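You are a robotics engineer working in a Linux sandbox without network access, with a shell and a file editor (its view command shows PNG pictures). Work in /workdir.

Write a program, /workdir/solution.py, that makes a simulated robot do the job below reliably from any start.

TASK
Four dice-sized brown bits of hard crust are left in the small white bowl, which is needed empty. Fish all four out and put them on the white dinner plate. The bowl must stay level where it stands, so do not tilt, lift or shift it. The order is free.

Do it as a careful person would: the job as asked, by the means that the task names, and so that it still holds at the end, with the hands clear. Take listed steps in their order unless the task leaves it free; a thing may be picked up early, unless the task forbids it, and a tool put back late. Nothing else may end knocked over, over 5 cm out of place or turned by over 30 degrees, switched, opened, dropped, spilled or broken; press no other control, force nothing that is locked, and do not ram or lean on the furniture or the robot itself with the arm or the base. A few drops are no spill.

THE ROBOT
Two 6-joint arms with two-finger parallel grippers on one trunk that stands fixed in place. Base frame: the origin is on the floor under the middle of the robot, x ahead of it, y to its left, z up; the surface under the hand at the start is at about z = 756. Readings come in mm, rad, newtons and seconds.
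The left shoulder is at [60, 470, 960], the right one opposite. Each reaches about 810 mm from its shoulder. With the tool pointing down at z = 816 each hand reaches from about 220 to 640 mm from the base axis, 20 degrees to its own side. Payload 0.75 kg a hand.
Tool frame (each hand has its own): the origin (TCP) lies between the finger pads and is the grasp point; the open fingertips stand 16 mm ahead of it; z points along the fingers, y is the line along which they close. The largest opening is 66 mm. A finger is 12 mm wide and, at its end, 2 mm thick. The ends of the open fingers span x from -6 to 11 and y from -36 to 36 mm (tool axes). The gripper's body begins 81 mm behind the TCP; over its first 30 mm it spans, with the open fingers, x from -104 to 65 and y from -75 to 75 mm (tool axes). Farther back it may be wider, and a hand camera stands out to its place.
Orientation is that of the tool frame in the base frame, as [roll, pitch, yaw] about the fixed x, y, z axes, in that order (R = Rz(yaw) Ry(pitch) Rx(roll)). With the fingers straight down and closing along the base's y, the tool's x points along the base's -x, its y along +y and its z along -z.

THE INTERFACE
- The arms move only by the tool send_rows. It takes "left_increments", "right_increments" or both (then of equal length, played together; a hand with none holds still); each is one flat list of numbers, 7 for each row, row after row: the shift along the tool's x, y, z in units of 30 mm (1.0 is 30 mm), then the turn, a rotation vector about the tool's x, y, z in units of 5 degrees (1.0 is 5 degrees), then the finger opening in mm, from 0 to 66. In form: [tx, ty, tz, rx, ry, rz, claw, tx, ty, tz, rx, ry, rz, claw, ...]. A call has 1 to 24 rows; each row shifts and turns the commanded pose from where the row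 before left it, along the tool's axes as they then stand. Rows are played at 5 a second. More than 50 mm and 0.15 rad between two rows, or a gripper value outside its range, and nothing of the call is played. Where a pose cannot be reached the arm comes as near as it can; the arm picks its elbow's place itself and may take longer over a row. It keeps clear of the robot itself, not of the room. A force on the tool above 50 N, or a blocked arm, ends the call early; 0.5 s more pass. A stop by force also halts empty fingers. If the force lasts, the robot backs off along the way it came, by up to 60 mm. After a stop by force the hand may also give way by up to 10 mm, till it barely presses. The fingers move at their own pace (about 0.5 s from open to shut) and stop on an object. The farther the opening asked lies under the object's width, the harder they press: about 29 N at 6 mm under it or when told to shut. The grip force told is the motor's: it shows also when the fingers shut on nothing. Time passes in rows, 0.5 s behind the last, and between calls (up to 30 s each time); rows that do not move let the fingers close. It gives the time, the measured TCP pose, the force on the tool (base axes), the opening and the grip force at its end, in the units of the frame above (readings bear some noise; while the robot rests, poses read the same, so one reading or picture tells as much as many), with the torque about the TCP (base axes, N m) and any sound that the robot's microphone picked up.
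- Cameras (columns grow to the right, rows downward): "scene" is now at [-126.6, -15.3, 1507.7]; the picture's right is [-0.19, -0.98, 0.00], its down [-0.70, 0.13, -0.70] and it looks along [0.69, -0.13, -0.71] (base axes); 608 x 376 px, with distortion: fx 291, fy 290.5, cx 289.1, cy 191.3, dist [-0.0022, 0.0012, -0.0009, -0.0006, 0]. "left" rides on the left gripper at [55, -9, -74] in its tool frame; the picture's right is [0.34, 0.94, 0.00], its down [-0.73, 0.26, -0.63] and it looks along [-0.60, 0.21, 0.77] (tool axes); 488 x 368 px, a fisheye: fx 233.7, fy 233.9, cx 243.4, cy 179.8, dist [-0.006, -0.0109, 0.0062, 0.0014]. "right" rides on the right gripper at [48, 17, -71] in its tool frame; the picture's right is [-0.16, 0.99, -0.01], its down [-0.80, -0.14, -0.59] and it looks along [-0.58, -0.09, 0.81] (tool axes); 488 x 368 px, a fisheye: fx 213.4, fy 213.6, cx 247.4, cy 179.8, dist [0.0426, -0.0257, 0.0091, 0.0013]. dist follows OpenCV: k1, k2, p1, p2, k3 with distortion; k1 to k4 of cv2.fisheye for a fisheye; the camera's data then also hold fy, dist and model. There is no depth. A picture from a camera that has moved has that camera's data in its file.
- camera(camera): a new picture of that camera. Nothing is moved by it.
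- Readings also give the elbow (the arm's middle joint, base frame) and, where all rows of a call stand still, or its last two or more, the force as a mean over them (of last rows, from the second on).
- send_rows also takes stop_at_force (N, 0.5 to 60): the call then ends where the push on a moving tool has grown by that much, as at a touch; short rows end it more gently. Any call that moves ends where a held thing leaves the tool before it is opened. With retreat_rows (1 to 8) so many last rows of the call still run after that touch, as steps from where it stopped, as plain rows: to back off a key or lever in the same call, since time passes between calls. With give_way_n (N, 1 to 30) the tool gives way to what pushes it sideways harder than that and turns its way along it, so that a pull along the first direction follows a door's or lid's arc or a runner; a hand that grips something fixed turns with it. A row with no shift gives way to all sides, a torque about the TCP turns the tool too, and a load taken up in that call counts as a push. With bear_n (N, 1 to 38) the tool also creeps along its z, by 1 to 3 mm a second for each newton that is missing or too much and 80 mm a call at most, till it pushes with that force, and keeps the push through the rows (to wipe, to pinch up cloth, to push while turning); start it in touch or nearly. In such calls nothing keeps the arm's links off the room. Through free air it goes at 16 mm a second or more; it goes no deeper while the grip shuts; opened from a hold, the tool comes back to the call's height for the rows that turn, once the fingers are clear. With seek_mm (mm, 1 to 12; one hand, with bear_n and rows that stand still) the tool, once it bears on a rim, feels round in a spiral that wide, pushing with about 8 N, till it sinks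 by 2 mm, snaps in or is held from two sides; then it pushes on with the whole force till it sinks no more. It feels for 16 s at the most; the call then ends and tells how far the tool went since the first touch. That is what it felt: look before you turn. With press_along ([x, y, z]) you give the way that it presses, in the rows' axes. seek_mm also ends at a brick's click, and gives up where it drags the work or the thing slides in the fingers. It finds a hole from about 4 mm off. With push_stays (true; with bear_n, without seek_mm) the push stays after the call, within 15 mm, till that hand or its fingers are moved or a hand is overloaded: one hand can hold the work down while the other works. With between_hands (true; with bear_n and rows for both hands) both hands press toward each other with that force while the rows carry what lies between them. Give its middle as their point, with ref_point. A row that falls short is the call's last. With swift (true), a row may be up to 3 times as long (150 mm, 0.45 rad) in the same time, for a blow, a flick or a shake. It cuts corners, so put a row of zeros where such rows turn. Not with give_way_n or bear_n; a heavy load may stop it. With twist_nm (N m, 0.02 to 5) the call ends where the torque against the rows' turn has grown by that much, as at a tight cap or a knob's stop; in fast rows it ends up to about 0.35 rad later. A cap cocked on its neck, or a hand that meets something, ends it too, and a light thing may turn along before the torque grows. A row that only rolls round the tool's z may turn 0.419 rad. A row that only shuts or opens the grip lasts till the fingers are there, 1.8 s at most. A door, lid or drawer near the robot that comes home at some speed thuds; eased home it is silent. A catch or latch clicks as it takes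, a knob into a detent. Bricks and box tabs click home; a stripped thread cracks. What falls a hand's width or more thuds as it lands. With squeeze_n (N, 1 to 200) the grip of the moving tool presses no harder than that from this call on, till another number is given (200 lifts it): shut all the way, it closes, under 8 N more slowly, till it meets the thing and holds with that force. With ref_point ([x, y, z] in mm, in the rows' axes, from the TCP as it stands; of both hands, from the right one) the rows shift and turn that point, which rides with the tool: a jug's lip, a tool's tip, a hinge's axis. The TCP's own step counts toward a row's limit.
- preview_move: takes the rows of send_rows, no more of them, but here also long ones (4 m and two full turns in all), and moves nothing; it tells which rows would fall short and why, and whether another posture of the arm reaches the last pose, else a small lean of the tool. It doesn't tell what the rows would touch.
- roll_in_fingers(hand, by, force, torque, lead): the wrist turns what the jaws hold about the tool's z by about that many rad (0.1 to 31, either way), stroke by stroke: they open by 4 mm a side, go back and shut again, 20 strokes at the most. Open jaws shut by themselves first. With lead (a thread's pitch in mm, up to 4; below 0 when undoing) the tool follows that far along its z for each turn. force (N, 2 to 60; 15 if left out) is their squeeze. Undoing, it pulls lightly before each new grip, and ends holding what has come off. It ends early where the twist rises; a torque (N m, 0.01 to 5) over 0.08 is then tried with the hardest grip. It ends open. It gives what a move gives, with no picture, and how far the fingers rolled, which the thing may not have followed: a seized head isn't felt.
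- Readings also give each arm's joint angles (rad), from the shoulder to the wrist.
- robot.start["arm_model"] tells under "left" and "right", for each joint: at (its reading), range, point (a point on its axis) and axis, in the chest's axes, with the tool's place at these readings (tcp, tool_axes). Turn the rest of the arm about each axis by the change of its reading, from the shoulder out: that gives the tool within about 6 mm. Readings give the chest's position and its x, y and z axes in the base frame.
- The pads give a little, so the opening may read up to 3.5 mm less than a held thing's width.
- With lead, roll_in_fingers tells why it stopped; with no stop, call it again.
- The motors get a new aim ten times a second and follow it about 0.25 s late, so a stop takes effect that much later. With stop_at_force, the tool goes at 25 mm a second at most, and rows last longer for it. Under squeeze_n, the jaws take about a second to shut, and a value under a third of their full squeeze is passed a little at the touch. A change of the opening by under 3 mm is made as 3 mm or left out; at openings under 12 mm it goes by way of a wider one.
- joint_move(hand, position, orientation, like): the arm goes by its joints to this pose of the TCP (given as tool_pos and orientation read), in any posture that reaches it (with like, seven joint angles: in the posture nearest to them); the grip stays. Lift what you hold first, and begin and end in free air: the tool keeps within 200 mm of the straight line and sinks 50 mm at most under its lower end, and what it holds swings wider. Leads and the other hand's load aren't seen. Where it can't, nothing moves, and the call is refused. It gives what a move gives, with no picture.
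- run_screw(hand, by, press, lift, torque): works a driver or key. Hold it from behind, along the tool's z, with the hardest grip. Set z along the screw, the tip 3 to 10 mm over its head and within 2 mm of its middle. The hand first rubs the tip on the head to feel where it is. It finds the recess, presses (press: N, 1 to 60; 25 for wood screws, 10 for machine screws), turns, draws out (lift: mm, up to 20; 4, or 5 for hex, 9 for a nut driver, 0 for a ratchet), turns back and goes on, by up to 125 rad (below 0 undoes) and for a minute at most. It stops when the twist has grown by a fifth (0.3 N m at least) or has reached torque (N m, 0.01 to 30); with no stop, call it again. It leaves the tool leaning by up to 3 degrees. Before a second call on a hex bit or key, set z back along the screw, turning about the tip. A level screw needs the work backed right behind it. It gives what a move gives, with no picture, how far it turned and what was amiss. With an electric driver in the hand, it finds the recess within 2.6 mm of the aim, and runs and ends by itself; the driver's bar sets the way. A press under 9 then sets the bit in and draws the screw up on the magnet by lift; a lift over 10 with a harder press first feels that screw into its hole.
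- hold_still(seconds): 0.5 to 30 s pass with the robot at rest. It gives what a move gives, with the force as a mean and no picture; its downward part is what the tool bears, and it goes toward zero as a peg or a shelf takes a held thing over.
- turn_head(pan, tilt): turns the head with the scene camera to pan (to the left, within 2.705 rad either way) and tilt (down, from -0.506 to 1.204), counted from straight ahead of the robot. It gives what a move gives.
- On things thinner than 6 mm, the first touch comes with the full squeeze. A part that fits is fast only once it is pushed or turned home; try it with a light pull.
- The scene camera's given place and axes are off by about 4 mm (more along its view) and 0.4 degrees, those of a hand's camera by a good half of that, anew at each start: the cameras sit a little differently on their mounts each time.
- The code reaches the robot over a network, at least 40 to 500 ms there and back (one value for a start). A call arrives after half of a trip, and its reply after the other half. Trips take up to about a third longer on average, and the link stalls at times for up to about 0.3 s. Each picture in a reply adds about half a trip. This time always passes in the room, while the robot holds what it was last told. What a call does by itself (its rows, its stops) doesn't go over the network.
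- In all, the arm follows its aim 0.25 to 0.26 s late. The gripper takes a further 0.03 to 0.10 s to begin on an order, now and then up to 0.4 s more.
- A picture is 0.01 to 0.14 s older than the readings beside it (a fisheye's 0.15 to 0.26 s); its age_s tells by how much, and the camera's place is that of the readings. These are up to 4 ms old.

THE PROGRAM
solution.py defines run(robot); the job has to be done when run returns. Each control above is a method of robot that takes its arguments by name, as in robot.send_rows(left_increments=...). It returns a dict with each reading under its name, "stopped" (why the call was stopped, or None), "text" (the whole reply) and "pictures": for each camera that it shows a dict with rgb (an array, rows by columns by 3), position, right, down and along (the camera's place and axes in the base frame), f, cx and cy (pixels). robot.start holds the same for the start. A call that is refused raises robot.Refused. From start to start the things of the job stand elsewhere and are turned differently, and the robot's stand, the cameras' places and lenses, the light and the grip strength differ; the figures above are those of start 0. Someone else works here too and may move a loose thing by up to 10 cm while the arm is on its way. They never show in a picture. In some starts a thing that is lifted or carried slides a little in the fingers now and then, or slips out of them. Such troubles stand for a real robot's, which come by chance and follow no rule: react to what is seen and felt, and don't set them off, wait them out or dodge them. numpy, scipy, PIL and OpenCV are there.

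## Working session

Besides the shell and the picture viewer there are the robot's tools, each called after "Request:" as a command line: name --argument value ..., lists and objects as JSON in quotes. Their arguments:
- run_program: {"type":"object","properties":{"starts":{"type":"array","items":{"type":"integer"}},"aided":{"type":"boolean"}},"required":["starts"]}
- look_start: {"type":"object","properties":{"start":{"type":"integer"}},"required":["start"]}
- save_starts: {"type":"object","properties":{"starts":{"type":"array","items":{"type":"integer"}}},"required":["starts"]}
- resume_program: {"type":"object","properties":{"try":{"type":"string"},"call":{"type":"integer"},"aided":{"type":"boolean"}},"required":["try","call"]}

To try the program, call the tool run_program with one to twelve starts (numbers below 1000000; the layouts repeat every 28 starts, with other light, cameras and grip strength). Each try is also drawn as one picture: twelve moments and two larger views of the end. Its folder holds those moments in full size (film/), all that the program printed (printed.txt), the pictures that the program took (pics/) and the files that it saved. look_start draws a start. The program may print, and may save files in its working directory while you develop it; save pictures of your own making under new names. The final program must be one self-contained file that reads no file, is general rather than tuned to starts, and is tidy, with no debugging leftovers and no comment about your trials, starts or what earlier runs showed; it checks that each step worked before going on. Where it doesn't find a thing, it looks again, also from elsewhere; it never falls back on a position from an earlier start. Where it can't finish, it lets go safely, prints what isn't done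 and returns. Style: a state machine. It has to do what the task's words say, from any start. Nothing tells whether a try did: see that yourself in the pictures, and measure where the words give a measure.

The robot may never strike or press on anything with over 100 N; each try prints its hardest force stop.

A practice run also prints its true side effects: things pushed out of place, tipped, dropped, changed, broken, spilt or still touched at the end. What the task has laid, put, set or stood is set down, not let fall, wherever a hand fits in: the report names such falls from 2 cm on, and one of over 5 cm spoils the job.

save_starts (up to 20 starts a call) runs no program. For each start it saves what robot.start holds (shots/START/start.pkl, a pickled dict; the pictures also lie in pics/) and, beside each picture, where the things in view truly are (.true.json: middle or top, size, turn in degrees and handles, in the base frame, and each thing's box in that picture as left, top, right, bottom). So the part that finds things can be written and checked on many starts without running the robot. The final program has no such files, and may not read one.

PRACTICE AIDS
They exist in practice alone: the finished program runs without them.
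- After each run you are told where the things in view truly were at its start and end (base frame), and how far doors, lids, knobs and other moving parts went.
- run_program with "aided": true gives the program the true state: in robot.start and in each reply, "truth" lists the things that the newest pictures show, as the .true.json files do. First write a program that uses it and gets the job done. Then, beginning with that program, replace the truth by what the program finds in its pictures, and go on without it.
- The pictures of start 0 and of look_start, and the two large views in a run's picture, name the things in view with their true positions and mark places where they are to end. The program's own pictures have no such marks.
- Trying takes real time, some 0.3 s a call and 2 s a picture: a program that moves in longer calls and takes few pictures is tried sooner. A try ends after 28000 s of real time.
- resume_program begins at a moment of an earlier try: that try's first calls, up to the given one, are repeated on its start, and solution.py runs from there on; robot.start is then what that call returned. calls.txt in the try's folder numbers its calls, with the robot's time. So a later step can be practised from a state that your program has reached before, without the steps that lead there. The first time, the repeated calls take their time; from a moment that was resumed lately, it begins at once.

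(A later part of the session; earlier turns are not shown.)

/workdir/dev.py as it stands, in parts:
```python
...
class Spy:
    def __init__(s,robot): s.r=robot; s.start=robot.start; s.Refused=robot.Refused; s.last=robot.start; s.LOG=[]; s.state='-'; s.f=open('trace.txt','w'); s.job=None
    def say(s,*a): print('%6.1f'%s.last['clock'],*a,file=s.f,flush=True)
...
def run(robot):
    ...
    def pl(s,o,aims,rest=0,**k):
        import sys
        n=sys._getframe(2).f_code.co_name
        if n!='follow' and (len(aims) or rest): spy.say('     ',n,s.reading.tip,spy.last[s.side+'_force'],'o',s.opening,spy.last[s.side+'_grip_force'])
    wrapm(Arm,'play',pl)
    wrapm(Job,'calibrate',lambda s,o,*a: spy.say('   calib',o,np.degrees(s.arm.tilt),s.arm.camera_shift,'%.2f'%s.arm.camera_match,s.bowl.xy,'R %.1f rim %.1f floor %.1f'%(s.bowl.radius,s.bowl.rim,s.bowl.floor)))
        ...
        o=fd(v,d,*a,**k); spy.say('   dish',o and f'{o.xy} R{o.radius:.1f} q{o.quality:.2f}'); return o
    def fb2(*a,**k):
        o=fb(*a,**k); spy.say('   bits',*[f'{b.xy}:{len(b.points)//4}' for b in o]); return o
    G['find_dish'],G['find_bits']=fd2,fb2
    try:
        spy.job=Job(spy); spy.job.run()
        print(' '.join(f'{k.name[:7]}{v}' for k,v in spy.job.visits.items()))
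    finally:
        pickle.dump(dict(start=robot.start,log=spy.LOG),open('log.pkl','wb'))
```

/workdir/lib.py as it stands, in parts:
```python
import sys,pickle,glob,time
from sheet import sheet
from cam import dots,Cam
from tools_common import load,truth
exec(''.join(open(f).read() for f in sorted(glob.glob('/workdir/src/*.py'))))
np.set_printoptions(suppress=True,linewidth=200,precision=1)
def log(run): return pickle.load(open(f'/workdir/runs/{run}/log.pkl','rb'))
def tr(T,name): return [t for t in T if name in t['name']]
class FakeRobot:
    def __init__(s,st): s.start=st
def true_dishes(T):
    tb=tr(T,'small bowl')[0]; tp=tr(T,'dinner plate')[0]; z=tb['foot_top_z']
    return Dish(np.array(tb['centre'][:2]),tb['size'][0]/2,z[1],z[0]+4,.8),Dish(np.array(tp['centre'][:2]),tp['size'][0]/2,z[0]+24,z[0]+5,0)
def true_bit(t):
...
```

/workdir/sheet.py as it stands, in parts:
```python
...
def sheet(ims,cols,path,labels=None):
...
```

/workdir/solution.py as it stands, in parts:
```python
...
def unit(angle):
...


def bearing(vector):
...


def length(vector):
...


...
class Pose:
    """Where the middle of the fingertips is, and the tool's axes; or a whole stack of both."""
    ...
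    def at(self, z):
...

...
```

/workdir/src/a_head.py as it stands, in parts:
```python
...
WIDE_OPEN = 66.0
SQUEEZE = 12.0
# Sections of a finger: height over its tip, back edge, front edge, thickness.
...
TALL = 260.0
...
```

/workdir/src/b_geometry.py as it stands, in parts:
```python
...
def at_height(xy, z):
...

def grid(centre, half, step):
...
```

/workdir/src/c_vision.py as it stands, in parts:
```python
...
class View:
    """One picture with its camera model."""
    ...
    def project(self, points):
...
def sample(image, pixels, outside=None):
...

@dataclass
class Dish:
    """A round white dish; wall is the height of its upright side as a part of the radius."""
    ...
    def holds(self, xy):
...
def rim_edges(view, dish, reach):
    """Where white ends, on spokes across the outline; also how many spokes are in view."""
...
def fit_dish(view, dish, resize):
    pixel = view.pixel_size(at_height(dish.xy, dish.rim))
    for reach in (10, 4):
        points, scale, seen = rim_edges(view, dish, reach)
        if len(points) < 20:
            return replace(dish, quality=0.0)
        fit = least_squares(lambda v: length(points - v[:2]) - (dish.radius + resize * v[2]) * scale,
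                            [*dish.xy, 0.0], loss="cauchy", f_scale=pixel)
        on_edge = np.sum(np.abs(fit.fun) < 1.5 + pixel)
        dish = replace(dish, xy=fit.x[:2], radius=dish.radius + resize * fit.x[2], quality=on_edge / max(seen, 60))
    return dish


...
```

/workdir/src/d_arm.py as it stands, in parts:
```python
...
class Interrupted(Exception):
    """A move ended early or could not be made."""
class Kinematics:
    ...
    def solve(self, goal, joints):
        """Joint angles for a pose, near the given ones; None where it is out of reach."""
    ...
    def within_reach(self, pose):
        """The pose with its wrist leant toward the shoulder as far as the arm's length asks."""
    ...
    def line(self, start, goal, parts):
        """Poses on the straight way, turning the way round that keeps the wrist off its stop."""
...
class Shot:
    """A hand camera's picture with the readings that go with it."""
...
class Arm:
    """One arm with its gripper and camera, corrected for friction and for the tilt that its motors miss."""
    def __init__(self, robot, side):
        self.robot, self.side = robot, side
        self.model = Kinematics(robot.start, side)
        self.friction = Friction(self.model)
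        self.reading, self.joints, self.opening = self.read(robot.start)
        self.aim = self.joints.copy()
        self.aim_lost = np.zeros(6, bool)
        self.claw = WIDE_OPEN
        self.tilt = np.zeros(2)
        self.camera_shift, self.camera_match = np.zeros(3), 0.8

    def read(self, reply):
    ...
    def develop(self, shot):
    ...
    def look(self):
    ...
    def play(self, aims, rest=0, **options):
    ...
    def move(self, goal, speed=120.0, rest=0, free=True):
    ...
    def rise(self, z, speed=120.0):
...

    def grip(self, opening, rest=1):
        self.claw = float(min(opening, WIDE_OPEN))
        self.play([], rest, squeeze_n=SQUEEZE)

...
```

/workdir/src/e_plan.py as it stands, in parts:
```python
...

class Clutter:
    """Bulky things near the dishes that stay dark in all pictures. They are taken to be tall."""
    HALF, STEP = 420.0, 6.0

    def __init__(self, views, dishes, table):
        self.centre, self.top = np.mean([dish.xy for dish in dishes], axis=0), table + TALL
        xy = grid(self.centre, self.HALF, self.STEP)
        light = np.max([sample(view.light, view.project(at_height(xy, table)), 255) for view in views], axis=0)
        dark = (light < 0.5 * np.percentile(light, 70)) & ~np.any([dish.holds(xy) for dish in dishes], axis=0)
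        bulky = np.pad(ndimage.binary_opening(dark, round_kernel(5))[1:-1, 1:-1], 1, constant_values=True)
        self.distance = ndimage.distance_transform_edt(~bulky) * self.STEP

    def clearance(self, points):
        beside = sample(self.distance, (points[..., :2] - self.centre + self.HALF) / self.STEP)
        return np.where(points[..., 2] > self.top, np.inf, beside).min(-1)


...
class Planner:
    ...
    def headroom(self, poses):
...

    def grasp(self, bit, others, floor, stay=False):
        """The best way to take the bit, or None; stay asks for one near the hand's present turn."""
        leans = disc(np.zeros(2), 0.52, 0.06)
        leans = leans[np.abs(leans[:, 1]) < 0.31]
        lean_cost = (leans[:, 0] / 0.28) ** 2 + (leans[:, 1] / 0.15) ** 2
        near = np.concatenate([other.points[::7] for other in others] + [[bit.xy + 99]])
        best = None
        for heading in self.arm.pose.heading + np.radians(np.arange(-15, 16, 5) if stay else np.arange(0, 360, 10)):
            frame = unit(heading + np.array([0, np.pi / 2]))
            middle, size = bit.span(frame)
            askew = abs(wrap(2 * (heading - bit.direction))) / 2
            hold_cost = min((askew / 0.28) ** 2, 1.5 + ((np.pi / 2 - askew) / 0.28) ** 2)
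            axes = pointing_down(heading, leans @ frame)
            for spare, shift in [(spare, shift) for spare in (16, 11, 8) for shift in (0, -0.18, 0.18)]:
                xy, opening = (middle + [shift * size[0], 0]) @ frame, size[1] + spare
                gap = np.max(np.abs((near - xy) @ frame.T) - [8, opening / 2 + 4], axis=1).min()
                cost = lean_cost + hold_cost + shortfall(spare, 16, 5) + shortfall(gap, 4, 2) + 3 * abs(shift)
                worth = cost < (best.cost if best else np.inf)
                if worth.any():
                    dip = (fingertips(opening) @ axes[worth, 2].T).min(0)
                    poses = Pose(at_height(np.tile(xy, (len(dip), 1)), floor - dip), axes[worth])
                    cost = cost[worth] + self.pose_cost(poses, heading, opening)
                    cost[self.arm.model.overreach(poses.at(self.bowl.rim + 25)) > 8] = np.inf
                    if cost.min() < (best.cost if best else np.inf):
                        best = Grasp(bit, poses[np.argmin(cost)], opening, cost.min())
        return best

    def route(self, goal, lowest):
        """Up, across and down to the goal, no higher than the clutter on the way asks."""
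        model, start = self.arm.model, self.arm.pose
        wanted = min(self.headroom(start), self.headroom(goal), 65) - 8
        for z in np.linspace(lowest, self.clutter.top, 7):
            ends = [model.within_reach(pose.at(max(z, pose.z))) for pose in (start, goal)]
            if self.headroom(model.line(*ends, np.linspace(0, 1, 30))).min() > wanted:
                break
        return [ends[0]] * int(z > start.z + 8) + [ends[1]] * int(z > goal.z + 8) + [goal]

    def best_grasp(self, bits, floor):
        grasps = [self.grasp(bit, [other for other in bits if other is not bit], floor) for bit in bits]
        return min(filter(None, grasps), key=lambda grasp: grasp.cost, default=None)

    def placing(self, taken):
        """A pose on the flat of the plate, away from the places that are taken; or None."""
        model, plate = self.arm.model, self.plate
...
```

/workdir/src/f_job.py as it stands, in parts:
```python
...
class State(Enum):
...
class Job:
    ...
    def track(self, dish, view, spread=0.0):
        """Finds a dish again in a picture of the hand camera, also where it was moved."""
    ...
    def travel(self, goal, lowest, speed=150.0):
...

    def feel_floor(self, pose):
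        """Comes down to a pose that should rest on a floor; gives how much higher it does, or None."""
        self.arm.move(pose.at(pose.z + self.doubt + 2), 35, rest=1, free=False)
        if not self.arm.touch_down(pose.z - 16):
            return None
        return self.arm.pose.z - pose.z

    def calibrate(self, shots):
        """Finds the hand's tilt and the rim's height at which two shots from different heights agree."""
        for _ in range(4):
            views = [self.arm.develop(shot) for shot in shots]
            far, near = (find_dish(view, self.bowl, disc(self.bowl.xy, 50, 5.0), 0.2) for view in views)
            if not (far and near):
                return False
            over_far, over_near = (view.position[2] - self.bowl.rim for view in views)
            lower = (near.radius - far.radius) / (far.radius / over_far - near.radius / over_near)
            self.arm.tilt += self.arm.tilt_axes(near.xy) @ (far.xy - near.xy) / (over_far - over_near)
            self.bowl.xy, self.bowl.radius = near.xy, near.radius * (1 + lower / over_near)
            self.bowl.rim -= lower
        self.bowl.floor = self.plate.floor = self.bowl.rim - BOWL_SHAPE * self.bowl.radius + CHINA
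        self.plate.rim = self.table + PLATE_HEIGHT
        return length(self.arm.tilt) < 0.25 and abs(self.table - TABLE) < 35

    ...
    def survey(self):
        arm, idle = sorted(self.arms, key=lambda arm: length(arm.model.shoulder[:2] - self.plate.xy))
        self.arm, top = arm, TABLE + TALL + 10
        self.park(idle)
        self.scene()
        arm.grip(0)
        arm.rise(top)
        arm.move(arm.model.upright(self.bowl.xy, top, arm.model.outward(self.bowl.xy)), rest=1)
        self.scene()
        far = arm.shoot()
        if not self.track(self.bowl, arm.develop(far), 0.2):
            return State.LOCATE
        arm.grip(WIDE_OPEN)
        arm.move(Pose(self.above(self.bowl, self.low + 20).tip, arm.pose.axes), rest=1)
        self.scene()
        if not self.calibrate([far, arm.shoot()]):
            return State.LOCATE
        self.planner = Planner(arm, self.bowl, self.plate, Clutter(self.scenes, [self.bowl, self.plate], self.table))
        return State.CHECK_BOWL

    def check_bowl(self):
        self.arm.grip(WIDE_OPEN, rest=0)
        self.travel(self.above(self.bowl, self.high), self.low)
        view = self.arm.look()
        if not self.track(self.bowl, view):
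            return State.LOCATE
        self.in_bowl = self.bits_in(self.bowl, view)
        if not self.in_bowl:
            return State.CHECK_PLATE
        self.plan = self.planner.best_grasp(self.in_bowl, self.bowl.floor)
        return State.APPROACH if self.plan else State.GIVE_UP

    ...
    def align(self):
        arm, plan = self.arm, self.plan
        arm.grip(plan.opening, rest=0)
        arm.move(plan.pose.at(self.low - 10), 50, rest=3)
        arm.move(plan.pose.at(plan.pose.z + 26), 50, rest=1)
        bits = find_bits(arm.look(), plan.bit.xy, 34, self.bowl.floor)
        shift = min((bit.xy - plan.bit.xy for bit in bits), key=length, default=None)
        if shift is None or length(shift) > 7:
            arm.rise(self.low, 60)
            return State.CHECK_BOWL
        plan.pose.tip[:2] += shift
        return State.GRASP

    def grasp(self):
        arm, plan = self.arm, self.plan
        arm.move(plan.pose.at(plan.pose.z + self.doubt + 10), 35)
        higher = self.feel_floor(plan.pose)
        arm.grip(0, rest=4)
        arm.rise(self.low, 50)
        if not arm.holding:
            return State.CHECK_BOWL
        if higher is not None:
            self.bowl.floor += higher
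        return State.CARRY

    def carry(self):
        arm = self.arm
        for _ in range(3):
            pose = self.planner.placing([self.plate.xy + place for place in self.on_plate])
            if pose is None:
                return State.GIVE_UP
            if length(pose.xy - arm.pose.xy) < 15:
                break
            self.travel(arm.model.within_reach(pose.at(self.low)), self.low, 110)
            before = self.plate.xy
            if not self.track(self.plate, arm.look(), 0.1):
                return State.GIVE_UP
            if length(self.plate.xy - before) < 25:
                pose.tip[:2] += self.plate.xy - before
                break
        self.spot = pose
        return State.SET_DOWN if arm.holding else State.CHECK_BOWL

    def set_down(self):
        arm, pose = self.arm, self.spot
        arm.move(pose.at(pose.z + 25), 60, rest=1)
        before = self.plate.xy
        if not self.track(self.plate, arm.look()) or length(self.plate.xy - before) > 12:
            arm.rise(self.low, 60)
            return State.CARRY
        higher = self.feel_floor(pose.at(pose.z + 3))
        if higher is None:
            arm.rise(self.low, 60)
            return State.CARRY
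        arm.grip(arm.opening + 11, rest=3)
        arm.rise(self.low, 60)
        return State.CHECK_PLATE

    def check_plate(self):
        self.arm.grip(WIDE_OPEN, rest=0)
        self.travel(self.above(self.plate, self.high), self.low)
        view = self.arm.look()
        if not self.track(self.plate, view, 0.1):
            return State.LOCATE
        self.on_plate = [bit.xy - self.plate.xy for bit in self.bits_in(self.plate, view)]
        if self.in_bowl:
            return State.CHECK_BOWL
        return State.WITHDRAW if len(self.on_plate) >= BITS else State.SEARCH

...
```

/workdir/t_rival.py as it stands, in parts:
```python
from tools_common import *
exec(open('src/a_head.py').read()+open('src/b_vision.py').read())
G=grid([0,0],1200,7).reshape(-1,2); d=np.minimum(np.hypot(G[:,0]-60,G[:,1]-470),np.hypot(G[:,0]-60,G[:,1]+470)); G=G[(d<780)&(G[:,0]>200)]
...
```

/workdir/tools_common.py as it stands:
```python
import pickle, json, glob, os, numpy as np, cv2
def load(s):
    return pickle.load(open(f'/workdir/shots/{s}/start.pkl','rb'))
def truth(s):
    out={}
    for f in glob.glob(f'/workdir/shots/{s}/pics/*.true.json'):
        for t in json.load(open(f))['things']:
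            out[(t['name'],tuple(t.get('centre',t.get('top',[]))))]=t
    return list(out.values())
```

```bash
cd /workdir && cat > brief.sh <<'EOF'
#!/bin/bash
# compact trace: states and key events
sed 's/  */ /g; s/\[ /[/g; s/ \]/]/g' runs/$1/trace.txt | awk '
$2 ~ /^[A-Z_]+$/ {printf "%s%s", ($2=="CHECK_BOWL"||$2=="SEARCH"?"\n" $1 " ":" "), $2; next}
$2=="pic" {printf " p%s",$3; next}
$2=="dish" {printf " %s",$NF; next}
$2=="bits" {printf " n%d",gsub(/:/,":"); next}
$2=="felt" {printf " f%s",$3; next}
$2=="grip" {printf " o%s",$(NF-1); next}
$2=="!!"||$2=="calib" {$1=""; printf " <%s>",$0; next}
END{print ""}'
EOF
chmod +x brief.sh; ./brief.sh 008_start0
cat >> lib.py <<'EOF'
def view_of(D,i):
    l=D['log'][i]
    if l['cam']=='scene': return View(l['pic'])
    a=Arm(FakeRobot(D['start']),l['h']); a.tilt=l['tilt']; a.camera_shift=l['shift']; p,_,o=a.read(l['r']); return a.develop(Shot(l['pic'],p,o))
EOF
cat > /tmp/v.py <<'EOF'
import sys; sys.path.insert(0,'/workdir')
from lib import *
D=log('008_start0'); L=D['log']
ims=[L[i]['pic']['rgb'] for i in (8,9,10,15,16)]
S=[View(D['start']['pictures']['scene'])]+[View(l['pic']) for l in L if l['cam']=='scene']
b,p=true_dishes(D['start']['truth']); C=Clutter(S,[b,p],b.floor-5)
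xy=grid(C.centre,420,6); light=np.max([sample(v.light,v.project(at_height(xy,b.floor-5)),255) for v in S],0)
im=np.dstack([light]*3); im[C.distance==0,0]=255; ims.append(cv2.resize(im,None,fx=2.6,fy=2.6))
sheet(ims,3,'/tmp/s.png')
EOF
python3 /tmp/v.py
```

```text
 LOCATE p0 q0.94 q0.98 SURVEY p1 o0.0 p2 p3 q1.00 o65.9 p4 p5 q1.00 q0.94 q1.00 q0.92 q1.00 q0.91 q1.00 q0.91 < calib True [0.4 -2.] [0.5 0.3 0.3] 0.98 [322.6 14.2] R 73.8 rim 815.6 floor 757.1>
17.5 CHECK_BOWL p6 q0.95 n4 APPROACH p7 q1.00 n4 ALIGN p8 n2 GRASP f3.2 o9.0 CARRY p9 q0.98 SET_DOWN p10 None CARRY SET_DOWN p11 None CARRY SET_DOWN p12 None CARRY SET_DOWN p13 None CARRY SET_DOWN p14 None CARRY SET_DOWN p15 q0.75 f6.3 o20.3 CHECK_PLATE p16 q1.00 n1
80.6 CHECK_BOWL p17 q1.00 n3 APPROACH p18 q0.95 n3 ALIGN p19 n1 GRASP f0.7 o7.8 CARRY p20 q1.00 SET_DOWN p21 q0.52 f6.2 o18.3 CHECK_PLATE p22 q1.00 n2
125.6 CHECK_BOWL p23 q0.97 n2 APPROACH p24 q0.58 n2 ALIGN p25 n1 GRASP f2.9 o9.8 CARRY p26 q0.95 SET_DOWN p27 q0.68 f8.9 o20.7 CHECK_PLATE p28 q1.00 n3
170.0 CHECK_BOWL p29 q0.97 n1 APPROACH p30 q0.66 n1 ALIGN p31 n1 GRASP f-1.7 o0.0
202.0 CHECK_BOWL p32 q1.00 n1 APPROACH p33 q0.64 n1 ALIGN p34 n1 GRASP f-1.1 o14.4 CARRY p35 q0.99 SET_DOWN p36 q0.75 f5.8 o25.4 CHECK_PLATE p37 q1.00 n4
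248.7 CHECK_BOWL p38 q0.97 n0 CHECK_PLATE p39 q1.00 n4 WITHDRAW
```

View /tmp/s.png

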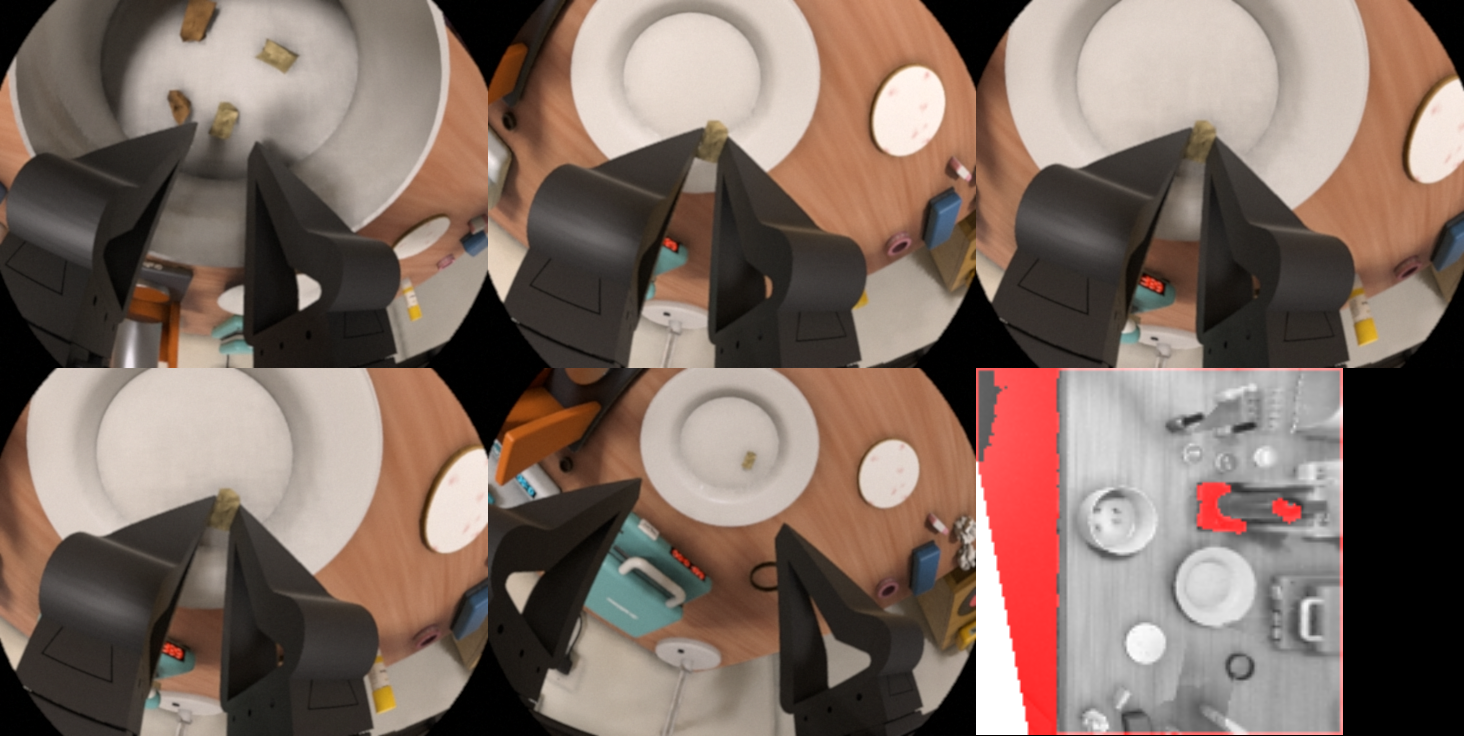

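```bash
cd /workdir && cat > seg.sh <<'EOF'
#!/bin/bash
awk -v a=$2 -v b=$3 '$1>=a && $1<=b' runs/$1/trace.txt | sed 's/  */ /g; s/\[ /[/g; s/ \]/]/g' | cut -c1-170
EOF
chmod +x seg.sh; ./seg.sh 008_start0 178 206 | grep -v "dish\|pic"; cat > show.py <<'EOF'
from lib import *
D=log(sys.argv[1]); L=D['log']; I=[int(a) for a in sys.argv[2:]]
sheet([L[i]['pic']['rgb'] for i in I],min(len(I),3) if len(I)!=4 else 4,'/tmp/s.png',[f'{i} {L[i]["tag"]}' for i in I])
for i in I:
    if L[i]['truth']: print(i,[(np.int32(t['centre']).tolist(),t['yaw'],t['tilt']) for t in tr(L[i]['truth'],'crumb')+tr(L[i]['truth'],'small bowl')])
EOF
python3 show.py 008_start0 30 31 32 35; python3 - <<'EOF'
import sys; sys.path.insert(0,'/workdir')
from lib import *
last=None
for i,l in enumerate(log('008_start0')['log']):
    b=tr(l['truth'],'small bowl')
    if b and (b[0]['centre'],b[0]['yaw'])!=last: last=(b[0]['centre'],b[0]['yaw']); print(i,last)
EOF
```

```text
 180.6 move [302.4 23.1 933.1] h-5 l[24.1 -3.4] err [1.1 -1.2 -1.] F [-18.2, 23.1, -5.4] o 65.9
 182.6 move [302.4 23.1 837.6] h-5 l[24.1 -3.4] err [2.4 1.2 1.7] F [1.9, -3.5, 4.6] o 65.9
 182.6 bits [303.9 28.]:133
 182.6 plan [303.9 28.] [304.2 28.1 766.7] h0 l[20.6 -3.4] o33 a86 room 7.8 head 62 $4.7
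 182.6 ALIGN
 184.6 move [304.2 28.1 827.6] h0 l[20.6 -3.4] err [1.2 0.3 3.8] F [11.5, -14.1, -4.1] o 37.8
 186.2 move [304.2 28.1 792.7] h0 l[20.6 -3.4] err [-2.5 1.5 -0.8] F [-13.8, 19.2, 1.8] o 33.9
 186.2 bits [304.1 26.9]:134
 186.2 GRASP
 187.5 move [304.4 27. 782.7] h0 l[20.6 -3.4] err [-1.5 3.2 -0.5] F [-11.9, 16.4, 4.7] o 33.9
 188.7 move [304.4 27. 774.7] h0 l[20.6 -3.4] err [1.2 -1.5 -0.6] F [2.9, -2.6, 3.6] o 33.9
 189.9 aim_at [306.2 24.7 774.] [2.9, -4.0, 4.9] o 33.9 0.0
 190.9 aim_at [305.8 25.5 771.6] [-1.4, 1.9, 4.9] o 33.9 0.2
 192.0 aim_at [306.2 24.8 769.6] [1.1, 0.6, 4.9] o 33.9 0.0
 193.0 aim_at [305.4 25.5 767.] [-3.2, 6.0, 4.7] o 33.9 0.1
 194.1 aim_at [305.9 25.1 765.6] [-1.0, 4.3, 4.7] o 33.9 0.0
 195.1 aim_at [305.8 25.2 764.7] [-7.1, 9.9, 6.4] o 33.9 0.1
 196.1 aim_at [306. 24.4 764.8] [-3.5, 6.1, 7.3] o 33.9 0.1
 197.2 aim_at [304. 26.1 765.1] [-1.3, 2.0, -1.4] o 33.9 0.0
 197.2 felt -1.7
 200.0 grip [304. 26.3 768.4] [0.8, -1.5, 0.8] o 0.0 0.4
 202.0 move [304. 26.3 837.6] h1 l[21. -3.5] err [1.3 -2.3 -0.5] F [0.3, 0.2, -7.7] o 0.0
 202.0 CHECK_BOWL
 204.3 move [311.1 12.6 923.9] h1 l[0. 0.] err [1.3 -0.6 3.3] F [14.0, -22.3, 1.5] o 65.9
 204.3 bits [296.8 27.5]:116
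 204.3 plan [296.8 27.5] [296.8 27.3 768.] h1 l[24.1 -6.9] o33 a88 room 8.9 head 60 $5.9
 204.3 APPROACH
30 [([581, 171, 766], -102.0, 0), ([550, 189, 766], -151.0, 0), ([529, 171, 766], -116.0, 0), ([306, 28, 764], -99.0, 0), ([325, 10, 787], 81.0, 0)]
31 [([581, 171, 766], -102.0, 0), ([550, 189, 766], -151.0, 0), ([529, 171, 766], -116.0, 0), ([306, 28, 764], -99.0, 0), ([325, 10, 787], 81.0, 0)]
32 [([581, 171, 766], -102.0, 0), ([550, 189, 766], -151.0, 0), ([529, 171, 766], -116.0, 0), ([302, 30, 764], -92.0, 0), ([323, 11, 787], 81.0, 0)]
35 [([581, 171, 766], -102.0, 0), ([550, 189, 766], -151.0, 0), ([529, 171, 766], -116.0, 0), ([557, 148, 837], -31.0, 25), ([324, 15, 787], 80.0, 0)]
0 ([323.0, 13.0, 787.0], 81.0)
9 ([323.0, 14.0, 787.0], 81.0)
20 ([325.0, 11.0, 787.0], 81.0)
26 ([325.0, 10.0, 787.0], 81.0)
32 ([323.0, 11.0, 787.0], 81.0)
35 ([324.0, 15.0, 787.0], 80.0)
```

View /tmp/s.png

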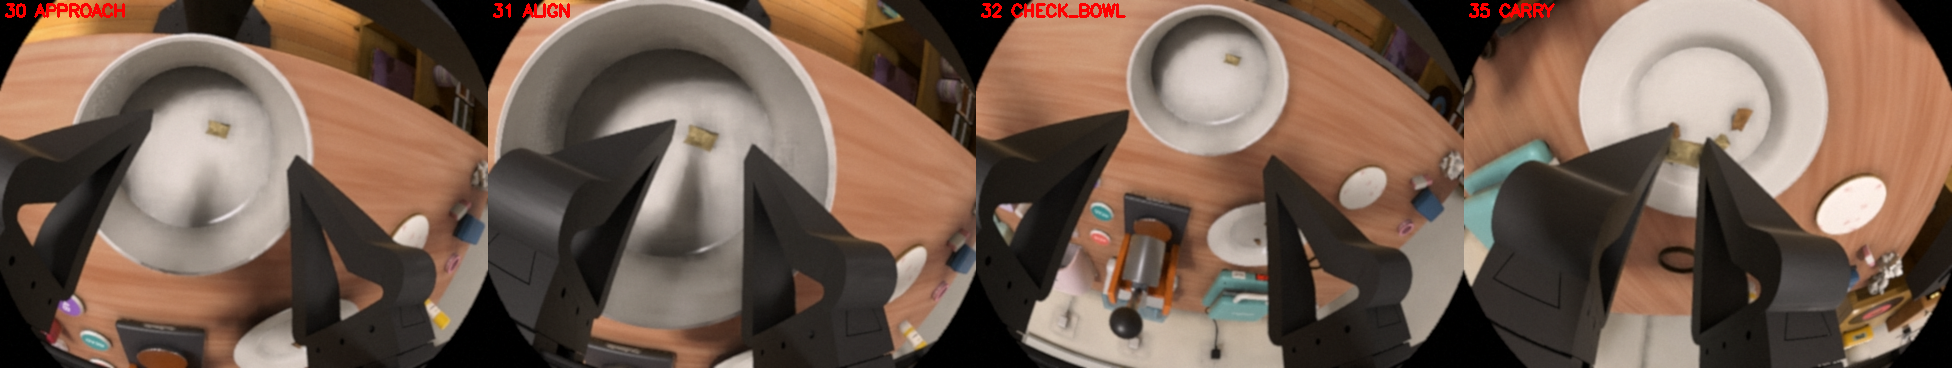

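```bash
cd /workdir && cat > ed.py <<'EOF'
def sub(f,a,b):
    f='/workdir/'+f; s=open(f).read(); assert s.count(a)==1,(f,s.count(a),a); open(f,'w').write(s.replace(a,b))
def between(f,a,b,new):
    f='/workdir/'+f; s=open(f).read(); assert s.count(a)==1,(f,a); i=s.index(a); j=s.index(b,i+1) if b else len(s); open(f,'w').write(s[:i]+new+s[j:])
EOF
python3 - <<'EOF'
from ed import *
between('src/d_arm.py','    def grip(self',None,'''    def grip(self, opening, squeeze=200):
        self.claw = float(min(opening, WIDE_OPEN))
        self.play([], rest=1, squeeze_n=squeeze)

    def creep_down(self, lowest):
        """Goes on down to that height in small steps; True if the hand meets something first."""
        start, first_aim, first_joints = self.reading, self.aim, self.joints
        z = start.z
        while self.reading.z > lowest + 0.5:
            before = self.reading.z
            step = min(before - lowest, 2.0)
            z -= step
            joints = self.model.solve(start.at(z), first_joints)
            if joints is None:
                raise Interrupted("out of reach")
            self.play([first_aim + joints - first_joints])
            behind = self.reading.z - z
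            if behind > 6 or (behind > 2.3 and before - self.reading.z < 0.3 * step):
                return True
        return False
''')
sub('src/a_head.py','SQUEEZE = 12.0','SQUEEZE = 7.0')
sub('src/c_vision.py','if len(points) < 20:','if len(points) < 16:')
sub('src/c_vision.py','max(seen, 60))','max(seen, 48))')
sub('src/c_vision.py','''@dataclass
class Bit:''','''def has_moved(view, dish):
    points, _, seen = rim_edges(view, dish, 12)
    return seen > 12 and len(points) < 0.5 * seen


@dataclass
class Bit:''')
between('src/e_plan.py','class Clutter:','        bulky =','''class Clutter:
    """Bulky things beyond the bowl that stay dark in all pictures. They are taken to be tall."""
    HALF, STEP = 480.0, 6.0

    def __init__(self, views, bowl, plate, table):
        self.centre, self.top = (bowl.xy + plate.xy) / 2, table + TALL
        xy, eye = grid(self.centre, self.HALF, self.STEP), views[0].position[:2]
        light = np.max([sample(view.light, view.project(at_height(xy, table)), 255) for view in views], axis=0)
        dark = light < 0.5 * np.percentile(light[length(xy - self.centre) < 250], 70)
        dark &= (length(xy - eye) > length(bowl.xy - eye) + 20) & ~bowl.holds(xy) & ~plate.holds(xy)
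''')
between('src/e_plan.py','    def route(self','    def best_grasp','''    def route(self, goal, lowest):
        """The poses to pass on the way to the goal: round the clutter if that will do, else over it."""
        model, start = self.arm.model, self.arm.pose
        wanted = min(self.headroom(start), self.headroom(goal), 65) - 8
        across = unit(bearing(goal.xy - start.xy) + np.pi / 2)
        for z in np.linspace(lowest, self.clutter.top, 7):
            first, last = (model.within_reach(pose.at(max(z, pose.z))) for pose in (start, goal))
            detours = [[model.within_reach(Pose((first.tip + last.tip) / 2 + at_height(side * across, 0), last.axes))]
                       for side in (0, 35, -35, 70, -70)]
            for detour in [[]] + detours:
                way = [first, *detour, last]
                if all(self.headroom(model.line(*leg, np.linspace(0, 1, 24))).min() > wanted for leg in zip(way, way[1:])):
                    return way[int(z < start.z + 8):-1] + [last] * int(z > goal.z + 8) + [goal]
        raise Interrupted("no clear way")

''')
between('src/f_job.py','    def feel_floor','    def calibrate','''    def feel_floor(self, pose):
        """Comes down to a pose that should rest on a floor; gives how much higher it does, or None."""
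        self.arm.move(pose.at(pose.z + self.doubt + 2), 35, free=False)
        return self.arm.pose.z - pose.z if self.arm.creep_down(pose.z - 14) else None

''')
between('src/f_job.py','    def grasp(self','    def carry','''    def grasp(self):
        arm, pose = self.arm, self.plan.pose
        higher = self.feel_floor(pose)
        if higher is None:
            arm.rise(self.low, 60)
            return State.LOCATE
        touch = arm.pose.z
        arm.move(pose.at(touch + 7), 35)
        arm.move(pose.at(touch + 2.5), 35)
        arm.creep_down(touch + 0.5)
        arm.grip(0, SQUEEZE)
        self.hang = arm.pose.z - self.bowl.floor - higher
        arm.rise(self.low, 50)
        if not arm.holding:
            return State.CHECK_BOWL
        if self.doubt > 3:
            self.bowl.floor += higher
            self.plate.floor = self.bowl.floor + 2
            self.doubt = 3.0
        return State.CARRY

''')
between('src/f_job.py','    def set_down','    def check_plate','''    def set_down(self):
        arm, pose = self.arm, self.spot
        arm.move(pose.at(pose.z + 30), 60, rest=1)
        if has_moved(arm.look(), self.plate) or self.feel_floor(pose.at(pose.z + self.hang + 2)) is None:
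            arm.rise(self.low, 60)
            return State.CARRY
        arm.grip(arm.opening + 11)
        arm.rise(self.low, 60)
        return State.CHECK_PLATE

''')
between('src/f_job.py','    def carry','    def set_down','''    def carry(self):
        arm, before = self.arm, self.plate.xy
        self.spot = self.planner.placing([before + place for place in self.on_plate])
        if self.spot is None:
            return State.GIVE_UP
        self.travel(arm.model.within_reach(self.spot.at(self.low)), self.low, 110)
        if not arm.holding:
            return State.CHECK_PLATE
        if not self.track(self.plate, arm.look(), 0.1):
            return State.GIVE_UP
        if length(self.plate.xy - before) > 25:
            return State.CARRY
        self.spot.tip[:2] += self.plate.xy - before
        return State.SET_DOWN

''')
s=open('src/f_job.py').read().replace('grip(WIDE_OPEN, rest=0)','claw = WIDE_OPEN').replace('''        arm.grip(plan.opening, rest=0)
        arm.move(plan.pose.at(self.low - 10), 50, rest=3)
''','''        arm.grip(plan.opening)
        arm.move(plan.pose.at(self.low - 10), 50)
''').replace('Clutter(self.scenes, [self.bowl, self.plate], self.table)','Clutter(self.scenes, self.bowl, self.plate, self.table)')
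open('src/f_job.py','w').write(s)
sub('dev.py',"""        if n!='follow' and (len(aims) or rest): spy.say('     ',n,s.reading.tip,spy.last[s.side+'_force'],'o',s.opening,spy.last[s.side+'_grip_force'])
""","""        spy.J.append((s.side,n,s.aim.copy(),s.joints.copy(),len(aims),rest))
        T=spy.last.get('truth') or []; C=[t for t in T if 'crumb' in t['name']]; c=min(C,key=lambda t:length(s.reading.tip-t['centre']),default=None)
        if n!='follow' and (len(aims) or rest): spy.say('     ',n,s.reading.tip,spy.last[s.side+'_force'],c and (np.int32(c['centre']).tolist(),c['yaw'],c['tilt'],int(c['size'][0])),[t['centre'][:2] for t in T if t['name']=='small bowl'],'o',s.opening,spy.last[s.side+'_grip_force'])
""")
sub('dev.py',"s.LOG=[];","s.LOG=[]; s.J=[];")
sub('dev.py',"log=spy.LOG)","log=spy.LOG,J=spy.J)")
EOF
cat src/*.py dev.py > solution.py
```

```text
(no output)
```

Request:
run_program --starts '[1,2,10]' --aided true

```text
start 1: the program ran to its end; ended at 208 s after 175 calls; force stops 2, the hardest at 51 N; side effects: crust crumb was pushed out of place; picture: runs/009_start1/film.png
truly, at the start (base frame, mm): dinner plate middle [542.0, 774.0, 770.0], turned -150.0 degrees; crumb of crust middle [403.0, 622.0, 766.0], turned 53.0 degrees; crumb of crust middle [405.0, 571.0, 766.0], turned -85.0 degrees; crumb of crust middle [368.0, 587.0, 766.0], turned 103.0 degrees; small bowl middle [404.0, 589.0, 787.0], turned 145.0 degrees; blank coaster middle [364.0, 770.0, 761.0], turned 145.0 degrees
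truly, at the end (base frame, mm): crumb of crust middle [539.0, 753.0, 768.0], turned -169.0 degrees; dinner plate middle [544.0, 776.0, 770.0], turned -149.0 degrees; crumb of crust middle [557.0, 792.0, 768.0], turned 66.0 degrees; crumb of crust middle [521.0, 784.0, 768.0], turned -77.0 degrees; small bowl middle [424.0, 595.0, 787.0], turned 142.0 degrees; crumb of crust middle [569.0, 756.0, 768.0], turned 21.0 degrees; badge press lever middle [693.0, 653.0, 875.0], turned to -0.0 degrees (shut 0.0, open 21.0); heat press start button middle [657.0, 886.0, 775.0], slid to -0.0 (shut 0.0, open 2.0); badge press middle [725.0, 683.0, 828.0], turned -47.0 degrees; blank coaster middle [364.0, 770.0, 761.0], turned 145.0 degrees; gold bangle middle [488.0, 968.0, 763.0], turned -47.0 degrees; heat press platen middle [703.0, 990.0, 817.0], turned to -0.0 degrees (shut 0.0, open 80.0); heat press middle [702.0, 988.0, 788.0], turned -47.0 degrees; glue stick cap middle [361.0, 986.0, 835.0], turned -47.0 degrees; badge blank middle [679.0, 538.0, 763.0], turned -14.0 degrees; glue stick middle [361.0, 986.0, 796.0], turned -47.0 degrees
truly, parts that move: badge press lever turns from 0 (shut) to 21 (open) degrees: -0 at the start, -0 to -0 on the way, -0 at the end; desk top drawer slides from 0 (shut) to 447 (open) mm: 46.2 at the start, 46.2 to 46.2 on the way, 46.2 at the end; heat press start button slides from 0 (shut) to 2 (open) mm: -0 at the start, -0 to -0 on the way, -0 at the end; heat press platen turns from 0 (shut) to 80 (open) degrees: -0 at the start, -0 to -0 on the way, -0 at the end; jewelry cleaner lid turns from 0 (shut) to 105 (open) degrees: -0 at the start, -0 to -0 on the way, -0 at the end
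GRASP was interrupted: stopped in row 1 (left hand): the force on the tool passed its limit at 50 N (the readings are from after the stop); the commanded pose is now the measured one
GRASP was interrupted: stopped in row 1 (left hand): the force on the tool passed its limit at 51 N (the readings are from after the stop); the commanded pose is now the measured one
LOCATE1 SURVEY1 CHECK_B7 APPROAC6 ALIGN6 GRASP5 CARRY4 SET_DOW4 CHECK_P5 RECOVER2 WITHDRA1

start 2: the program ran to its end; ended at 217 s after 155 calls; force stops 0; side effects: none; picture: runs/009_start2/film.png
truly, at the start (base frame, mm): crumb of crust middle [323.0, -163.0, 771.0], turned -130.0 degrees; dinner plate middle [482.0, -306.0, 775.0], turned 41.0 degrees; crumb of crust middle [341.0, -118.0, 771.0], turned -13.0 degrees; crumb of crust middle [288.0, -136.0, 770.0], turned -80.0 degrees; crumb of crust middle [315.0, -94.0, 771.0], turned 114.0 degrees; small bowl middle [320.0, -124.0, 791.0], turned 70.0 degrees; nail polish cap middle [205.0, -525.0, 819.0], turned -137.0 degrees; gel polish cap middle [235.0, -572.0, 819.0], turned -137.0 degrees; nail polish bottle middle [205.0, -525.0, 786.0], turned -137.0 degrees; top coat cap middle [188.0, -584.0, 819.0], turned -136.0 degrees; badge blank middle [234.0, -456.0, 767.0], turned -81.0 degrees; gel polish bottle middle [235.0, -572.0, 786.0], turned -137.0 degrees; top coat bottle middle [188.0, -584.0, 786.0], turned -136.0 degrees; badge press lever middle [373.0, -442.0, 880.0], turned to -0.0 degrees (shut 0.0, open 21.0); badge blank middle [316.0, -528.0, 767.0], turned -153.0 degrees; press-on nail stand middle [260.0, -644.0, 776.0], turned -140.0 degrees
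truly, at the end (base frame, mm): crumb of crust middle [481.0, -323.0, 773.0], turned -150.0 degrees; dinner plate middle [483.0, -305.0, 775.0], turned 41.0 degrees; crumb of crust middle [483.0, -281.0, 773.0], turned -73.0 degrees; crumb of crust middle [460.0, -299.0, 773.0], turned -76.0 degrees; crumb of crust middle [506.0, -308.0, 773.0], turned 89.0 degrees; small bowl middle [324.0, -133.0, 791.0], turned 72.0 degrees; badge press lever middle [373.0, -442.0, 880.0], turned to -0.0 degrees (shut 0.0, open 21.0); heat press start button middle [605.0, -407.0, 780.0], slid to -0.0 (shut 0.0, open 2.0); badge press middle [402.0, -473.0, 833.0], turned -137.0 degrees; gold bangle middle [688.0, -238.0, 767.0], turned -137.0 degrees; heat press platen middle [709.0, -453.0, 821.0], turned to -0.0 degrees (shut 0.0, open 80.0); heat press middle [708.0, -452.0, 793.0], turned -137.0 degrees; blank coaster middle [467.0, -59.0, 766.0], turned 37.0 degrees; glue stick cap middle [707.0, -111.0, 839.0], turned -137.0 degrees; badge blank middle [316.0, -528.0, 767.0], turned -153.0 degrees; badge blank middle [355.0, -570.0, 767.0], turned -162.0 degrees
truly, parts that move: badge press lever turns from 0 (shut) to 21 (open) degrees: -0 at the start, -0 to -0 on the way, -0 at the end; label maker z key slides from 0 (shut) to 2 (open) mm: -0 at the start, -0 to -0 on the way, -0 at the end; record player record player speed dial turns from 0 (shut) to 120 (open) degrees: 0 at the start, 0 to 0 on the way, 0 at the end; music keyboard high b key slides from 0 (shut) to 6 (open) mm: -0 at the start, -0 to -0 on the way, -0 at the end; record player platter turns from 0 (shut) to 360 (open) degrees: 0 at the start, 0 to 0 on the way, 0 at the end; record player tone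 arm turns from 0 (shut) to 40 (open) degrees: 0 at the start, 0 to 0 on the way, 0 at the end; music keyboard high a key slides from 0 (shut) to 6 (open) mm: -0 at the start, -0 to -0 on the way, -0 at the end; music keyboard top c key slides from 0 (shut) to 6 (open) mm: -0 at the start, -0 to -0 on the way, -0 at the end
LOCATE1 SURVEY1 CHECK_B5 APPROAC4 ALIGN4 GRASP4 CARRY4 SET_DOW4 CHECK_P5 WITHDRA1

start 10: the program ran to its end; ended at 665 s after 506 calls; force stops 2, the hardest at 50 N; side effects: mixing bowl was pushed out of place; mixing bowl was to be left alone; picture: runs/009_start10/film.png
truly, at the start (base frame, mm): crumb of crust middle [424.0, 44.0, 774.0], turned 72.0 degrees; dinner plate middle [644.0, 142.0, 778.0], turned 1.0 degrees; crumb of crust middle [428.0, 80.0, 774.0], turned -74.0 degrees; crumb of crust middle [387.0, 32.0, 774.0], turned -13.0 degrees; crumb of crust middle [382.0, 74.0, 773.0], turned -67.0 degrees; small bowl middle [414.0, 58.0, 795.0], turned 88.0 degrees; badge press lever middle [563.0, -53.0, 883.0], turned to -0.0 degrees (shut 0.0, open 21.0); nail polish cap middle [496.0, -221.0, 822.0], turned -76.0 degrees; nail polish bottle middle [496.0, -221.0, 789.0], turned -76.0 degrees; badge blank middle [546.0, -177.0, 770.0], turned -95.0 degrees; badge press middle [606.0, -59.0, 836.0], turned -98.0 degrees; gel polish cap middle [599.0, -255.0, 822.0], turned -95.0 degrees; top coat cap middle [565.0, -302.0, 822.0], turned -95.0 degrees; eraser middle [416.0, 367.0, 771.0], turned 137.0 degrees; badge blank middle [628.0, -185.0, 770.0], turned -81.0 degrees; gel polish bottle middle [599.0, -255.0, 789.0], turned -95.0 degrees
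truly, at the end (base frame, mm): crumb of crust middle [543.0, 36.0, 774.0], turned -8.0 degrees; dinner plate middle [645.0, 142.0, 778.0], turned 1.0 degrees; crumb of crust middle [623.0, 159.0, 776.0], turned -21.0 degrees; crumb of crust middle [447.0, 44.0, 775.0], turned -65.0 degrees; crumb of crust middle [459.0, 92.0, 773.0], turned -140.0 degrees; small bowl middle [498.0, 61.0, 795.0], turned 79.0 degrees; badge press lever middle [563.0, -53.0, 883.0], turned to -0.0 degrees (shut 0.0, open 21.0); badge press middle [606.0, -59.0, 836.0], turned -98.0 degrees; badge blank middle [546.0, -177.0, 770.0], turned -95.0 degrees; nail polish cap middle [496.0, -221.0, 822.0], turned -76.0 degrees; blank coaster middle [494.0, 284.0, 769.0], turned 110.0 degrees; badge blank middle [628.0, -185.0, 770.0], turned -81.0 degrees; nail polish bottle middle [496.0, -221.0, 789.0], turned -76.0 degrees; badge blank middle [686.0, -171.0, 770.0], turned -119.0 degrees; gel polish cap middle [599.0, -255.0, 822.0], turned -95.0 degrees; gel polish bottle middle [599.0, -255.0, 789.0], turned -95.0 degrees
truly, parts that move: badge press lever turns from 0 (shut) to 21 (open) degrees: -0 at the start, -0 to -0 on the way, -0 at the end; label maker z key slides from 0 (shut) to 2 (open) mm: -0 at the start, -0 to -0 on the way, -0 at the end; label maker x key slides from 0 (shut) to 2 (open) mm: -0 at the start, -0 to -0 on the way, -0 at the end; label maker c key slides from 0 (shut) to 2 (open) mm: -0 at the start, -0 to -0 on the way, -0 at the end; label maker v key slides from 0 (shut) to 2 (open) mm: -0 at the start, -0 to -0 on the way, -0 at the end; label maker b key slides from 0 (shut) to 2 (open) mm: -0 at the start, -0 to -0 on the way, -0 at the end;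 heat press start button slides from 0 (shut) to 2 (open) mm: -0 at the start, -0 to -0 on the way, -0 at the end; desk top drawer slides from 0 (shut) to 447 (open) mm: 0 at the start, 0 to 0 on the way, 0 at the end
GRASP was interrupted: stopped in row 3 (left hand): the held thing left the tool; the commanded pose is now the measured one
GRASP was interrupted: stopped in row 1 (left hand): the force on the tool passed its limit at 50 N (the readings are from after the stop); the commanded pose is now the measured one
GRASP was interrupted: stopped in row 4 (left hand): the held thing left the tool; the commanded pose is now the measured one
GRASP was interrupted: stopped in row 3 (left hand): the held thing left the tool; the commanded pose is now the measured one
GRASP was interrupted: stopped in row 1 (left hand): the held thing left the tool; the commanded pose is now the measured one
GRASP was interrupted: stopped in row 4 (left hand): the held thing left the tool; the commanded pose is now the measured one
GRASP was interrupted: stopped in row 3 (left hand): the held thing left the tool; the commanded pose is now the measured one
GRASP was interrupted: stopped in row 4 (left hand): the held thing left the tool; the commanded pose is now the measured one
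GRASP was interrupted: stopped in row 3 (left hand): the force on the tool passed its limit at 50 N (the readings are from after the stop); the commanded pose is now the measured one
GRASP was interrupted: stopped in row 3 (left hand): the held thing left the tool; the commanded pose is now the measured one
GRASP was interrupted: stopped in row 5 (left hand): the held thing left the tool; the commanded pose is now the measured one
APPROACH was interrupted: left hand out of reach, approached as far as the arm can
GRASP was interrupted: stopped in row 3 (left hand): the held thing left the tool; the commanded pose is now the measured one
Not done: 1 of 4 bits are seen on the plate.
LOCATE1 SURVEY1 CHECK_B25 APPROAC24 ALIGN23 GRASP22 CARRY1 SET_DOW1 CHECK_P1 RECOVER13 WITHDRA1
```

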